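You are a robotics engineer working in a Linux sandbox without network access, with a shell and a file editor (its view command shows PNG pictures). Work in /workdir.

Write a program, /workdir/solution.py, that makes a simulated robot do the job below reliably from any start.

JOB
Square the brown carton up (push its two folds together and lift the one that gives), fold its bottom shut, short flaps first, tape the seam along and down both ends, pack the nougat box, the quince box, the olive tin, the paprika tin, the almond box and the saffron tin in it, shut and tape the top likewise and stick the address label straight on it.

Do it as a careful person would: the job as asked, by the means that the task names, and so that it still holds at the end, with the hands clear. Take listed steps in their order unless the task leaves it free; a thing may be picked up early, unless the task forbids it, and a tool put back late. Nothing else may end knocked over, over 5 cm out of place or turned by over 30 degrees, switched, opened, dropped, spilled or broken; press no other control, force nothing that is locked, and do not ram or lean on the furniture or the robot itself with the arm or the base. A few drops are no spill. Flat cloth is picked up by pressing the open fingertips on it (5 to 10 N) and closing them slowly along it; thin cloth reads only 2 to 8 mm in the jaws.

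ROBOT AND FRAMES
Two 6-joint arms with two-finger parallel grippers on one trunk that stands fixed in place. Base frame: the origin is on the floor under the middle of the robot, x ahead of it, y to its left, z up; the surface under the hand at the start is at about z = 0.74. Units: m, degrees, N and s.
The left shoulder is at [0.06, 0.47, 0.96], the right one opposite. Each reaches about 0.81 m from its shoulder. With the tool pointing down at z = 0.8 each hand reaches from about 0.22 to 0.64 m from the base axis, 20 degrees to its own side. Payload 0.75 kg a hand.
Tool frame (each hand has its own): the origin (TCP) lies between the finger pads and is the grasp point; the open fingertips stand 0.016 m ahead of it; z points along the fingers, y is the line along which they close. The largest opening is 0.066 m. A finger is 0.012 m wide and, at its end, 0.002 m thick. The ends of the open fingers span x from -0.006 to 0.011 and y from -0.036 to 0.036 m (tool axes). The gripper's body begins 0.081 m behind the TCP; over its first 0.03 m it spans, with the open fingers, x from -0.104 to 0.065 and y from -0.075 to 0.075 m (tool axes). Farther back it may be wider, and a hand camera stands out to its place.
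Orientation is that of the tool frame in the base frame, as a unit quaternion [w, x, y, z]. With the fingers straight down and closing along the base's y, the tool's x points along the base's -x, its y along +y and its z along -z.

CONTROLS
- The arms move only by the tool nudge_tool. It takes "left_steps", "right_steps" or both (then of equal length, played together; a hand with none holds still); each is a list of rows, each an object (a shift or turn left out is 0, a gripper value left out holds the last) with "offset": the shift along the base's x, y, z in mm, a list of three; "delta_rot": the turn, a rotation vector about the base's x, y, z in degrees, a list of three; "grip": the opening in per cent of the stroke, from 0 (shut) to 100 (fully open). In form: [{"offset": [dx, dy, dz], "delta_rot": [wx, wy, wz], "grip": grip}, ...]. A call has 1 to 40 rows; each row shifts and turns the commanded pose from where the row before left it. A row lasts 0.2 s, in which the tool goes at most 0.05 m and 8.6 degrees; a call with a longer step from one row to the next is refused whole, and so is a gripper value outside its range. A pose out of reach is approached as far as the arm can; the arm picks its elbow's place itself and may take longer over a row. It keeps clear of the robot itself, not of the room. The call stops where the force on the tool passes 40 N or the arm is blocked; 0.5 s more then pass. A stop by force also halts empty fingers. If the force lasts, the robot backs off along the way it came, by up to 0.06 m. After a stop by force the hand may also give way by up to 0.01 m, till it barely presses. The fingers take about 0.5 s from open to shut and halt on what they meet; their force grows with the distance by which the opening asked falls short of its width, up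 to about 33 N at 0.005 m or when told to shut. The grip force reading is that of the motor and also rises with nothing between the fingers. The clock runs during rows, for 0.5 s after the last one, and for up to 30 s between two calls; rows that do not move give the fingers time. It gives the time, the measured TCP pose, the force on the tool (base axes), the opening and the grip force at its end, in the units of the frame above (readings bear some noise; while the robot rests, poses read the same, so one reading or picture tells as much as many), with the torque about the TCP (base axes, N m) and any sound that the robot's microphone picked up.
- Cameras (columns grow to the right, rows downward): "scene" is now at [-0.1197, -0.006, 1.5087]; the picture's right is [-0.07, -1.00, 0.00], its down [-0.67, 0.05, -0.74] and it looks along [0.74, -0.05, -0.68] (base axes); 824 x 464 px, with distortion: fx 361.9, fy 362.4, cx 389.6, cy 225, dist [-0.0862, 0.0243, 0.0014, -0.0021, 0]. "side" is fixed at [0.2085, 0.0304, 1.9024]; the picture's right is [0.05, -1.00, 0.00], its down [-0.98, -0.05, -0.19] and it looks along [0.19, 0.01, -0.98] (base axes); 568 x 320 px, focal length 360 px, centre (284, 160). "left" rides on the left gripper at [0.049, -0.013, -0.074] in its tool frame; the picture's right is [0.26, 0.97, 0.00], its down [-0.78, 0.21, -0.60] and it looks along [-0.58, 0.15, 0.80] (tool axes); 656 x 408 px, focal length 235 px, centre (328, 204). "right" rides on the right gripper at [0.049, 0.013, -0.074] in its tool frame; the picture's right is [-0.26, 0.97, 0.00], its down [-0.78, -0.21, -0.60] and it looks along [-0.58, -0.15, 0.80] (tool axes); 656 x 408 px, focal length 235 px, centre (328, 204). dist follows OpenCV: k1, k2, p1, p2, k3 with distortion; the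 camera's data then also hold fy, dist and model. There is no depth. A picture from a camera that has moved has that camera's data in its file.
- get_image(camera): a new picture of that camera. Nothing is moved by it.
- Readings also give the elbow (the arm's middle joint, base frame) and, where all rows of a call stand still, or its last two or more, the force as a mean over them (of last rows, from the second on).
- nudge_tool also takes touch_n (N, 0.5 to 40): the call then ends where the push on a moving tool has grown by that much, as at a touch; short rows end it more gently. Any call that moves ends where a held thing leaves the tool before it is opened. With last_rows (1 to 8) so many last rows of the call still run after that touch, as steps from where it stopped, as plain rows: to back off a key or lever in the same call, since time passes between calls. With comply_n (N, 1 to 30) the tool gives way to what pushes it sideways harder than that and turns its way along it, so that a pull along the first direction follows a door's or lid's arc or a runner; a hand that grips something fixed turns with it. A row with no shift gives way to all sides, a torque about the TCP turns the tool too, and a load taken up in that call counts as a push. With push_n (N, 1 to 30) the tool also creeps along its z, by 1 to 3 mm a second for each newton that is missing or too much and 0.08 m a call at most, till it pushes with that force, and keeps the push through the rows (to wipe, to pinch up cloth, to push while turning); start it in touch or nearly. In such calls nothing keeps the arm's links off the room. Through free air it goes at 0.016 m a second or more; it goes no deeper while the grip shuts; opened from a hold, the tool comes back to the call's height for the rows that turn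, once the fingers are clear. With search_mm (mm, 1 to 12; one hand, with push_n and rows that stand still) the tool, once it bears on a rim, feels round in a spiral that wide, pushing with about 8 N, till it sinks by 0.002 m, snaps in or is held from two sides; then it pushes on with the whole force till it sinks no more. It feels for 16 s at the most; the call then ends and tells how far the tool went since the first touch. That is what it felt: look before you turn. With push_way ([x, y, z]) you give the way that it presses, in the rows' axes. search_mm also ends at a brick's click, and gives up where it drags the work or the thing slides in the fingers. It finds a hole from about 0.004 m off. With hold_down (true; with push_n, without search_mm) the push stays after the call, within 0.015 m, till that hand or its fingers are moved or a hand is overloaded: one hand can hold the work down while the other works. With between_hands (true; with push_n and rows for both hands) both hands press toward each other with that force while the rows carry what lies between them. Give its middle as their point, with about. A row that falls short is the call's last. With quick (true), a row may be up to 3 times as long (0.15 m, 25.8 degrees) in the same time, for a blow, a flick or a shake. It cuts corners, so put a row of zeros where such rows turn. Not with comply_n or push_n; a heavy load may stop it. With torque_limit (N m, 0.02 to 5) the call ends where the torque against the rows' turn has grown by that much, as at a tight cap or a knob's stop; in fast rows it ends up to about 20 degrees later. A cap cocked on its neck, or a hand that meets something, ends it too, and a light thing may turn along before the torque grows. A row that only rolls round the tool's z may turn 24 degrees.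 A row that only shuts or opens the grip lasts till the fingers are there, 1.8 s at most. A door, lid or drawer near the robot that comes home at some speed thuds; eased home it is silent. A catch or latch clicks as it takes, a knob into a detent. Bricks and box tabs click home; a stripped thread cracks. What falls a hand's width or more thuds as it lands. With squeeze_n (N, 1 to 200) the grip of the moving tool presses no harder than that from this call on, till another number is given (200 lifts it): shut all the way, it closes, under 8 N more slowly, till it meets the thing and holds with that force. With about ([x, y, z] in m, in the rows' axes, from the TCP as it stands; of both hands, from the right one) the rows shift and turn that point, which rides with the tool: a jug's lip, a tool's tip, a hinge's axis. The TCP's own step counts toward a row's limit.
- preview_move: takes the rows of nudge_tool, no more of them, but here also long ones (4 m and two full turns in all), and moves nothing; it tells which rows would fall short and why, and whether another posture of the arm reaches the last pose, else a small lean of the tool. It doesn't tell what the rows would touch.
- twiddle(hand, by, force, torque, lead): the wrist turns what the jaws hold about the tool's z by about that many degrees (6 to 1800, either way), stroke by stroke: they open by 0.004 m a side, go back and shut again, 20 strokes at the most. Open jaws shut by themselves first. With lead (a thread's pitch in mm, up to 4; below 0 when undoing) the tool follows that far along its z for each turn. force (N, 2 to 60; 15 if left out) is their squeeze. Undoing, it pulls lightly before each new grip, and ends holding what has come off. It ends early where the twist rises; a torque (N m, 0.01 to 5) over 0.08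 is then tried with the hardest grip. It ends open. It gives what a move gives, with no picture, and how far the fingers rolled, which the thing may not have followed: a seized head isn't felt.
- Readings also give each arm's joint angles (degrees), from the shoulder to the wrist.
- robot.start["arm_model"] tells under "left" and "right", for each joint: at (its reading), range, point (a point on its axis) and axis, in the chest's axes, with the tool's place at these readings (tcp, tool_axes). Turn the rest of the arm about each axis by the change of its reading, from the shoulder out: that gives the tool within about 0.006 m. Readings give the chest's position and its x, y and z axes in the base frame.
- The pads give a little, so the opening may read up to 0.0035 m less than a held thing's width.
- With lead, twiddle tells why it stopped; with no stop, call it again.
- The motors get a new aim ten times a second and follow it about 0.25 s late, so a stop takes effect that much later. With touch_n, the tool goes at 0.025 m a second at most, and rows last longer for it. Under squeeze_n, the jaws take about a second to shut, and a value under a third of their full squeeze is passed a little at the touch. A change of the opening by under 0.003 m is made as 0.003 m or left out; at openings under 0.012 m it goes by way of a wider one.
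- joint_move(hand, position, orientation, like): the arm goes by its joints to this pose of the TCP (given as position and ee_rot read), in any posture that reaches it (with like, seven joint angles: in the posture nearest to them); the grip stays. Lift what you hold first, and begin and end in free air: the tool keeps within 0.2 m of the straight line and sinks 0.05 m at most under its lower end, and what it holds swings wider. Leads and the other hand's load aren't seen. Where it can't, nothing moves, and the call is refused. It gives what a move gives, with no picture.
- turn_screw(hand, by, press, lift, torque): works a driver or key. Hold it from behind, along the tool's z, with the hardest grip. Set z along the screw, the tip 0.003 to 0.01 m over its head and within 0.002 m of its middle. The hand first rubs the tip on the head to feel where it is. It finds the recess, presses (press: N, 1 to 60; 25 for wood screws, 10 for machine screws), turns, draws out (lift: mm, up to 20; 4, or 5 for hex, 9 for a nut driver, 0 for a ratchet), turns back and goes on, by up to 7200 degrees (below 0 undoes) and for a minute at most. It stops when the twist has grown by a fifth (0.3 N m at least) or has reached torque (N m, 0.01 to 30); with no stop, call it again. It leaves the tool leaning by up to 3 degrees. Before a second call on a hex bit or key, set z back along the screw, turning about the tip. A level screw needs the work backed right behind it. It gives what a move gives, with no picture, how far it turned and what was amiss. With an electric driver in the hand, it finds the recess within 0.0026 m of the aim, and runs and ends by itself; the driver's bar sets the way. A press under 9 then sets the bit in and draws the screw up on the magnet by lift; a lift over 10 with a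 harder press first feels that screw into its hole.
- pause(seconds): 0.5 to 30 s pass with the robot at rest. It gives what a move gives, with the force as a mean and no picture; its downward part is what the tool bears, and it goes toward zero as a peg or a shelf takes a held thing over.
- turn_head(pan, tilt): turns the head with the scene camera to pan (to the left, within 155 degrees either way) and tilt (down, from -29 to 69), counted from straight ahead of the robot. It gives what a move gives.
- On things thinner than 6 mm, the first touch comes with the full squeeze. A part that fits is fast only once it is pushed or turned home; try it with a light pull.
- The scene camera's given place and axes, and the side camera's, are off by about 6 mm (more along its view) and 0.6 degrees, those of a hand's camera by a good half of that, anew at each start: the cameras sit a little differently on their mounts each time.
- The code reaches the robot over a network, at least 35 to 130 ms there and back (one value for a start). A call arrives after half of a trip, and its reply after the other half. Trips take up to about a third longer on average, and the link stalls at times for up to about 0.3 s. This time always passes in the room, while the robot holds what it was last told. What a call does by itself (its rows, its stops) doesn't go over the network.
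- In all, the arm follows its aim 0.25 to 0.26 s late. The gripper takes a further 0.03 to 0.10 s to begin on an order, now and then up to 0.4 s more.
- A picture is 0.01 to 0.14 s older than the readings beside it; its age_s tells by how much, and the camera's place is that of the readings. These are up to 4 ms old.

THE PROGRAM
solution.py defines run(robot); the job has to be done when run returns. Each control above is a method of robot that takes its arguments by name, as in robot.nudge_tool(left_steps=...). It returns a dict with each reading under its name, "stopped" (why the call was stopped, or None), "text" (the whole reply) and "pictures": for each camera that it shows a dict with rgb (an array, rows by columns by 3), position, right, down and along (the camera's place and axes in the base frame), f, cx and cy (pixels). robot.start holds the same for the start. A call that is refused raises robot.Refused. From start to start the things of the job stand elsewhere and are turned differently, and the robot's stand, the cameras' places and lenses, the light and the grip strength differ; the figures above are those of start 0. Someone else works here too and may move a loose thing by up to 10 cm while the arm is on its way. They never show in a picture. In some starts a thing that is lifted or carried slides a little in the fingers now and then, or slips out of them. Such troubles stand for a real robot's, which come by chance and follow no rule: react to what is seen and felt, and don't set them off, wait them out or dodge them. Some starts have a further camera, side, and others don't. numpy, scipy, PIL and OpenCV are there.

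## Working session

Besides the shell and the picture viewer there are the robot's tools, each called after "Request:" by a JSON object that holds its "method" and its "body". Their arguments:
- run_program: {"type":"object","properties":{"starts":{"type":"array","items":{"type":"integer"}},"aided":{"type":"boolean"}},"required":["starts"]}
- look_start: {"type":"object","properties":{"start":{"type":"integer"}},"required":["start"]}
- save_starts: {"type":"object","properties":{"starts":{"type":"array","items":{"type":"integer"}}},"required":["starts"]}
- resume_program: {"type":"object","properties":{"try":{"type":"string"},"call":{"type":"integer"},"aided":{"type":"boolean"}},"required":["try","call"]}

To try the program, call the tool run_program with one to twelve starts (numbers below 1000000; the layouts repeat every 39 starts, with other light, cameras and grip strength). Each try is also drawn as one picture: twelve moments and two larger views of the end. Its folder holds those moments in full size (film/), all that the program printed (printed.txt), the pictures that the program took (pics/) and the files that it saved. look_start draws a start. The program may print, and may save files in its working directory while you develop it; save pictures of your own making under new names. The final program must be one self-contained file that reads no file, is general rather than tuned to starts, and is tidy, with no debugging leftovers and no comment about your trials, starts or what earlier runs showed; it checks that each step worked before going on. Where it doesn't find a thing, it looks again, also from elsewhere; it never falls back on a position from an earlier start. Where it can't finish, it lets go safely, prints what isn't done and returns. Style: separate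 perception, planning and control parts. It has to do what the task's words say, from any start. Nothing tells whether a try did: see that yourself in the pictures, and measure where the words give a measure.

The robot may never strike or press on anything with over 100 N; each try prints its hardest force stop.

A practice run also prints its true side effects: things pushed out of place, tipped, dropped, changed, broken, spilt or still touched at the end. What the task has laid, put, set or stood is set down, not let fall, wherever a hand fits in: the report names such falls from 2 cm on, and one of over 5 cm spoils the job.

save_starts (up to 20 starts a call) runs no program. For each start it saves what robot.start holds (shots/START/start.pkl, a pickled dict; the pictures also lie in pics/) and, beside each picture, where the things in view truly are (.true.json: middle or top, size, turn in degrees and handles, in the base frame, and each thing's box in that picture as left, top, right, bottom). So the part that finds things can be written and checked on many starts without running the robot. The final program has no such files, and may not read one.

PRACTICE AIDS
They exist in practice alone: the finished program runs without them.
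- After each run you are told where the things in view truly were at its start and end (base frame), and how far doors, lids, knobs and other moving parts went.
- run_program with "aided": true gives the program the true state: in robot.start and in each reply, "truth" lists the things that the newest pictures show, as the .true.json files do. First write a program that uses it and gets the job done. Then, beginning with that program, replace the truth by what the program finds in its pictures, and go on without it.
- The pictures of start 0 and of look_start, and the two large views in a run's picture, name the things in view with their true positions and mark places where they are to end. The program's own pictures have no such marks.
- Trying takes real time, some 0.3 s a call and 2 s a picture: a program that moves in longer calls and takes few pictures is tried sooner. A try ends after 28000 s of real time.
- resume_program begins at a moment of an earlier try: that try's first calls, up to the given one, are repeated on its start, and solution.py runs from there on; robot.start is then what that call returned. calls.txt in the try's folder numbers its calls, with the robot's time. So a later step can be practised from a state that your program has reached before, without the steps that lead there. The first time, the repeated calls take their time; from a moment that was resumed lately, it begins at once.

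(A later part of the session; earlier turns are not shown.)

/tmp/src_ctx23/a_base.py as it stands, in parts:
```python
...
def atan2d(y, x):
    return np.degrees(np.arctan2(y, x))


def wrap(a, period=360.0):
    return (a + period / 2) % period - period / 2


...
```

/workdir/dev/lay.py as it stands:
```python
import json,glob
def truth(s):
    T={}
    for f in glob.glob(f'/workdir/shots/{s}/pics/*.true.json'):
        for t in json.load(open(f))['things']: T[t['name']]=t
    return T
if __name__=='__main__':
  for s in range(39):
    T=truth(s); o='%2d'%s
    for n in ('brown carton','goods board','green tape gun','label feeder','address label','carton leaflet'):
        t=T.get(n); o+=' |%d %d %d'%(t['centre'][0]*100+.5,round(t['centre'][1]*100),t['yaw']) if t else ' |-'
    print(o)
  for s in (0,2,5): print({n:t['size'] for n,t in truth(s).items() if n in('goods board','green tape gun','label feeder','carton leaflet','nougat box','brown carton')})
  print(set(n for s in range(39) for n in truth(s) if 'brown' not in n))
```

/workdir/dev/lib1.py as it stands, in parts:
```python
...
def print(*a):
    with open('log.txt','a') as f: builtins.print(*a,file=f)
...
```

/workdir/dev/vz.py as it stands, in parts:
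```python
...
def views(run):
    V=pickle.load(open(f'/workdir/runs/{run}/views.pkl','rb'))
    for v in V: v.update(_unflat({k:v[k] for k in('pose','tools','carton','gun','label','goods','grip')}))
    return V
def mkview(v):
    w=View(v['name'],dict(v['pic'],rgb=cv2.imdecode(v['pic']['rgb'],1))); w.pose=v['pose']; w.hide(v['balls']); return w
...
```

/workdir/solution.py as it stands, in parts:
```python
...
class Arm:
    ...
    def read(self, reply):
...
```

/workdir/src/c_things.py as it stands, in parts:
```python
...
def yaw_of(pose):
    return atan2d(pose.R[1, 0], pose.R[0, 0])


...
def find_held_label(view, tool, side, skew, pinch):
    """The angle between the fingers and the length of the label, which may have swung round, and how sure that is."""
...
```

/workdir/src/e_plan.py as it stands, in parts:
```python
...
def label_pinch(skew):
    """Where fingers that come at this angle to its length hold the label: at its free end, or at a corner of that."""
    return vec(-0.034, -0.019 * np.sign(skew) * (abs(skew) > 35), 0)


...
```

View /workdir/tmp/a.png

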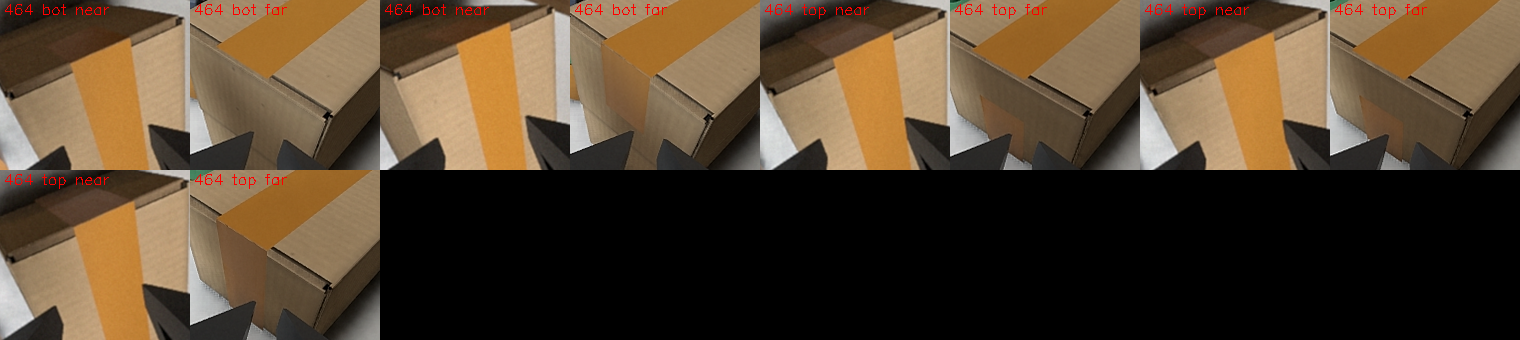

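```bash
cd /workdir && export PYTHONPATH=dev:tmp:$PYTHONPATH OMP_NUM_THREADS=1 && sed -n 800,925p src/g_job.py; ls tmp/l*.py; for f in tmp/l[2-9].py; do echo "## $f"; head -c 900 $f; done | tail -40
```

```text
        raise Failure(f"the {name} does not go in")

    def find_dropped(self, name):
        """It may have come to lie on any face; returns whether that is outside the carton."""
        self.park("left")
        before, self.overview, box, middle = self.overview, self.look_over_table(), self.goods[name], self.carton.middle
        place, score = find_moved_goods(name, box, self.overview, before, (box.pose.p + middle) / 2), 0
        point, board = vec(*place[:2], TABLE + BOARD[2]), self.room.things["board"][0]
        if Box(self.carton.pose, (LENGTH / 2, WIDTH / 2, HEIGHT / 2)).distance(point[None])[0] > 0.005:
            self.note_goods(name, lying_box(2 * box.half, foot_at(place, board))(place)[0])
            space = block(point - (0.03, 0.03, 0), point + (0.03, 0.03, 0.06)).corners()
            views = [self.look_closely("left", space, 0.15, (0.02, 0.05), Y * side) for side in (0.08, -0.08)]
            box, score = box_on_any_face(name, place, board, self.overview, views, self.goods_but(name))
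            self.note_goods(name, box)
        if score < SURE:
            _, inside = find_goods(name, self.look_closely("left", middle, 0.3), middle, 0.09, TABLE + 0.015)
            if max(score, inside) < SURE / 2:
                raise Failure(f"the {name} is not to be seen")
            if inside > score + 0.1:
                self.room.things.pop(name, None)
                return False
        return True

    def lay_flat(self, name, home):
        box = self.goods[name]
        strokes = {"left": self.approach("left", tipping(box, self.taken["left"][2][0], home), but=("board",))}
        self.follow(strokes, 1, 2, step=0.02)
        self.body.settle("left")
        self.work(strokes, 2, 3, step=0.005)
        self.release("left", 2 * box.half[1] + 0.012)
        self.follow(strokes, 3, step=0.015)

    def pack(self, name):
        home = self.goods[name]
        for _ in range(8):
            with contextlib.suppress(Slipped):
                self.take_goods(name)
                if not too_tall(name, self.goods[name]):
                    return self.stow(name)
                self.lay_flat(name, home)
            if not self.find_dropped(name):
                return
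        raise Failure(f"the {name} does not stay in the hand")

    def pack_all(self):
        self.splay()
        self.overview = self.look_over_table()
        for name in GOODS:
            self.pack(name)
            del self.goods[name]
        self.park("left")

    def shut_top(self):
        self.fold_short_flaps()
        self.raise_long_flaps()
        self.shut_long_flaps()

    def take_label(self):
        """Returns how the label lies in the hand: which side is up, how far it is turned, and where it is pinched."""
        self.see_feeder_closely()
        for _ in range(4):
            strokes = self.line_up(lambda: {"right": peeling(self.label)}, self.see_feeder, {"right": 0.03},
                                   {"right": (False, True)}, ("feeder",))
            self.follow(strokes, 1, 2)
            self.body.settle("right")
            self.follow(strokes, 2, 3, step=0.01)
            self.body.settle("right")
            tool = self.arms["right"].pose
            self.grasp(strokes, 200)
            self.work(strokes, 3, 4, step=0.006)
            self.follow(strokes, 4, step=0.015)
            self.go_to("right", SHOWING, rest=2)
            view = self.look()
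            if not is_white(view, self.label.pose @ (X * 0.02)):
                side, skew = np.sign(tool.R[2, 1]), wrap(atan2d(tool.R[1, 2], tool.R[0, 2]) - yaw_of(self.label.pose))
                seen, backing = find_held_label(view, self.arms["right"].pose, side, skew, label_pinch(skew))
                return side, seen if backing > 0.6 else skew, label_pinch(skew)
            self.release("right", 0.03)
        raise Failure("the label does not come off")

    def stick_label(self):
        held = self.take_label()
        strokes = self.line_up(lambda: {"right": laying(self.carton, *held)}, self.see_carton, {"right": None},
                               {"right": (False, True)})
        self.follow(strokes, 1, 2)
        self.body.settle("right")
        self.work(strokes, 2, 6, step=0.005)
        self.approach("left", [dabbing(self.carton, 0.02)], 0.02, but=("right",))
        self.work({"left": dabbing(self.carton, 0.02)}, 1, 4, step=0.005)
        self.release("right", 0.008)
        self.work(strokes, 6, 7, step=0.005)
        self.follow(strokes, 7)
        self.work({"left": dabbing(self.carton, 0.02)}, 4)
        for along in (-0.03, -0.018, 0.008, 0.03):
            self.work({"left": dabbing(self.carton, along)}, 1)
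        self.back_off("left", Z * 0.03)
        self.park(*HANDS)
        if not is_white(self.look(), self.carton.top + self.carton.w * LABEL_ASIDE + self.carton.u * 0.01):
            raise Failure("the label is not on the lid")

    def return_gun(self):
        """A gun that was laid aside goes back to where it was found."""
        if gun_gap(self.gun, self.gun_found) > 0.75:
            self.room.gun_home = self.gun_found
            self.bring_to(clear_of_gun, 33)
            self.move_gun()

    def steps(self):
        return [("finding the things", self.survey), ("squaring the carton up", self.square_up),
                ("standing it bottom up", self.stand_up), ("folding the bottom shut", self.shut_bottom),
                ("taping the bottom", self.tape), ("turning the carton over", self.turn_over),
                ("packing the goods", self.pack_all), ("folding the top shut", self.shut_top),
                ("taping the top", self.tape), ("sticking the label on", self.stick_label),
                ("putting the tape gun back", self.return_gun)]


def run(robot):
    job = Job(robot)
    steps = job.steps()
    try:
        while steps:
            steps[0][1]()
            del steps[0]
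    except Exception as failure:
        job.let_go()
        print(f"Stopped because {failure}. Not done: {', '.join(name for name, _ in steps)}.")
tmp/l1.py
tmp/l2.py
tmp/l3.py
tmp/l4.py
## tmp/l2.py
from vz import *
def held_label(tool,side,x):
    skew,px,py,bend,twist=x[:5]
    tips=tool@Pose(Z*TIP+Y*x[5],rot_x(bend)@rot_z(twist))
    return [Box(tips@Pose(vec(px,py,0),frame(heading(skew),y=side*Z)).inverse(),LABEL/2)]
def paper(view): return np.float32(ramp(view.saturation,.22,.14)*ramp(view.value,.35,.5))
def find(view,tool,side,skew,sp=.004):
    model=lambda x:held_label(tool,side,x)
    G=[vec(skew+d,*label_pinch(skew)[:2],0,0,0) for d in (0,-10,10,-20,20)]
    return max((fit(model,g,(15,sp,sp,.5,.5,sp/2),[view],None,(8,5,3,2)) for g in G),key=lambda r:r[1])
ims=[];names=[]
for run in sorted(glob.glob('runs/12[07]_*')):
    V=views(run[5:]); I=[i for i,v in enumerate(V) if v['by'][0]=='take_label']
    if not I: continue
    v=V[I[-1]]; p=V[I[-1]-1]; t=p['tools']['right']; side=np.sign(t.R[2,1]); skew=wrap(atan2d(t.R[1,2],t.R[0,2])-yaw_of(v['label'].pose))
    T=V[-1]['T']; ## tmp/l3.py
from vz import *
st=pickle.load(open('shots/0/start.pkl','rb')); E=Eyes(st)
Y0={429:-65,430:-110,431:-83,432:-75,433:-108,434:-87,435:-72,436:-98,437:-81,438:-74,461:-60,462:-92}
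for s,y in Y0.items():
    d='runs/128_start%d'%s; K=lambda f:int(f.split('/')[-1].split('_')[0])
    F=sorted(glob.glob(d+'/pics/*_right.png'),key=K); w=View('right',load(F[-1])); t=w.told@E.mounts['right'].inverse()
    print(s,np.sign(t.R[2,1]),round(wrap(atan2d(t.R[1,2],t.R[0,2])-y-90)),round(np.degrees(np.arcsin(-t.R[2,2]))))
for run in sorted(glob.glob('runs/1[012]?_*/views.pkl')+glob.glob('runs/09?_*/views.pkl')):
    try: V=views(run[5:-10])
    except Exception: continue
    I=[i for i,v in enumerate(V) if v['by'][0]=='take_label']
    if not I: continue
    v=V[I[-1]]; p=V[I[-1]-1]; t=p['tools']['right']; side=np.sign(t.R[2,1]); skew=wrap(atan2d(t.R[1,2],t.R[0,2])-yaw_of(v['label'].pose))
    E=[w['T']## tmp/l4.py
from vz import *
o=[]
for run in sorted(glob.glob('runs/12[07]_*')):
    V=views(run[5:]); I=[i for i,v in enumerate(V) if v['by'][0]=='take_label']
    if not I: continue
    v=V[I[-1]]; t=V[I[-1]-1]['tools']['right']; side=np.sign(t.R[2,1]); w=mkview(v); t0=time.time()
    o.append(' '.join('%.1f/%.2f'%find_held_label(w,v['tools']['right'],side,g,label_pinch(0)) for g in (0,14)))
print(o,time.time()-t0)
```

```bash
cd /workdir && export PYTHONPATH=dev:tmp:$PYTHONPATH OMP_NUM_THREADS=1 && cat > tmp/l5.py <<'E'
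from vz import *
for run in sorted(glob.glob('runs/129_*')+glob.glob('runs/134_*')):
    V=views(run[5:]); I=[i for i,v in enumerate(V) if v['by'][0]=='take_label']
    if not I: continue
    v=V[I[-1]]; t=V[I[-1]-1]['tools']['right']; side=np.sign(t.R[2,1]); w=mkview(v); skew=wrap(atan2d(t.R[1,2],t.R[0,2])-yaw_of(v['label'].pose))
    T=[x['T'] for x in V if x['by'][0]=='stick_label'][-1]
    print(run[-3:],side,round(skew),' '.join('%.1f/%.2f'%find_held_label(w,v['tools']['right'],side,skew+g,label_pinch(skew)) for g in (0,-10,10)), 'address label' in T and 'brown carton' in T and wrap(T['address label']['yaw']-T['brown carton']['yaw']+90,180))
E
python3 tmp/l5.py
```

```text
463 1.0 15 11.2/0.67 9.8/0.79 9.2/0.79 -1.0
465 1.0 14 13.6/0.74 12.6/0.79 12.5/0.78 2.0
466 -1.0 -14 -8.3/0.71 -40.5/0.31 -8.2/0.71 -1.0
467 1.0 14 12.8/0.65 12.6/0.65 19.8/0.63 2.0
470 1.0 61 57.8/0.75 56.0/0.69 56.1/0.72 -1.0
472 1.0 -14 -11.2/0.76 -11.4/0.76 -11.7/0.76 -2.0
477 1.0 15 14.1/0.56 3.1/0.65 15.0/0.61 2.0
464 -1.0 0 0.6/0.69 0.5/0.69 0.8/0.72 0.0
```

```bash
cd /workdir && cat src/*.py > solution.py && cp -r src /tmp/src_ctx24 && cat > tmp/unused.py <<'E'
import ast,collections,builtins
s=open('/workdir/solution.py').read(); t=ast.parse(s)
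use=collections.Counter()
for n in ast.walk(t):
    if isinstance(n,ast.Name) and isinstance(n.ctx,ast.Load): use[n.id]+=1
    if isinstance(n,ast.Attribute) and isinstance(n.ctx,ast.Load): use[n.attr]+=1
defs=set()
for n in ast.walk(t):
    if isinstance(n,(ast.FunctionDef,ast.ClassDef)): defs.add(n.name)
    if isinstance(n,ast.Name) and isinstance(n.ctx,ast.Store): defs.add(n.id)
    if isinstance(n,ast.Attribute) and isinstance(n.ctx,ast.Store): defs.add(n.attr)
    if isinstance(n,ast.arg): defs.add(n.arg)
    if isinstance(n,ast.alias): defs.add((n.asname or n.name).split('.')[0])
    if isinstance(n,ast.ExceptHandler) and n.name: defs.add(n.name)
print('unused',[d for d in defs if not use[d] and not d.startswith('_')])
print('undefined',{n.id for n in ast.walk(t) if isinstance(n,ast.Name) and n.id not in defs and not hasattr(builtins,n.id)})
for f in ast.walk(t):
    if isinstance(f,ast.FunctionDef):
        L={n.id for n in ast.walk(f) if isinstance(n,ast.Name) and isinstance(n.ctx,ast.Load)}
        S={n.id for n in ast.walk(f) if isinstance(n,ast.Name) and isinstance(n.ctx,ast.Store)}|{a.arg for a in f.args.args}
        if S-L-{'_','self'}: print(f.name,S-L-{'_','self'})
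print(len(s.splitlines()),max(map(len,s.splitlines())))
E
python3 tmp/unused.py; grep -n -i "truth\|trial\|debug\|todo\|open(\|pickle\|print(\|imwrite\|earlier run\|start [0-9]" solution.py; sed -n 1,40p solution.py
```

```text
unused ['run']
undefined set()
edges {'step'}
blocks {'eye', 'beyond'}
axes {'angle'}
axes {'angle'}
3092 143
2517:                higher += self.pop_open(higher)
2524:    def pop_open(self, higher):
3092:        print(f"Stopped because {failure}. Not done: {', '.join(name for name, _ in steps)}.")
"""Squares a flat carton up, shuts and tapes it, packs it, and labels it, with two soft arms."""
import contextlib
import functools
import itertools

import cv2
import numpy as np
from scipy.spatial.transform import Rotation

# ======================================================================================
# Geometry and the arms' kinematics (metres and degrees)
# ======================================================================================

X, Y, Z = np.eye(3)
HANDS = ("left", "right")


class Failure(Exception):
    """A step cannot be done."""


def vec(*values):
    return np.array(values, float)


def norm(v):
    return float(np.linalg.norm(v))


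def unit(v):
    return np.asarray(v, float) / max(norm(v), 1e-12)


def cross(a, b):
    return vec(a[1] * b[2] - a[2] * b[1], a[2] * b[0] - a[0] * b[2], a[0] * b[1] - a[1] * b[0])


def cosd(a):
    return np.cos(np.radians(a))
```

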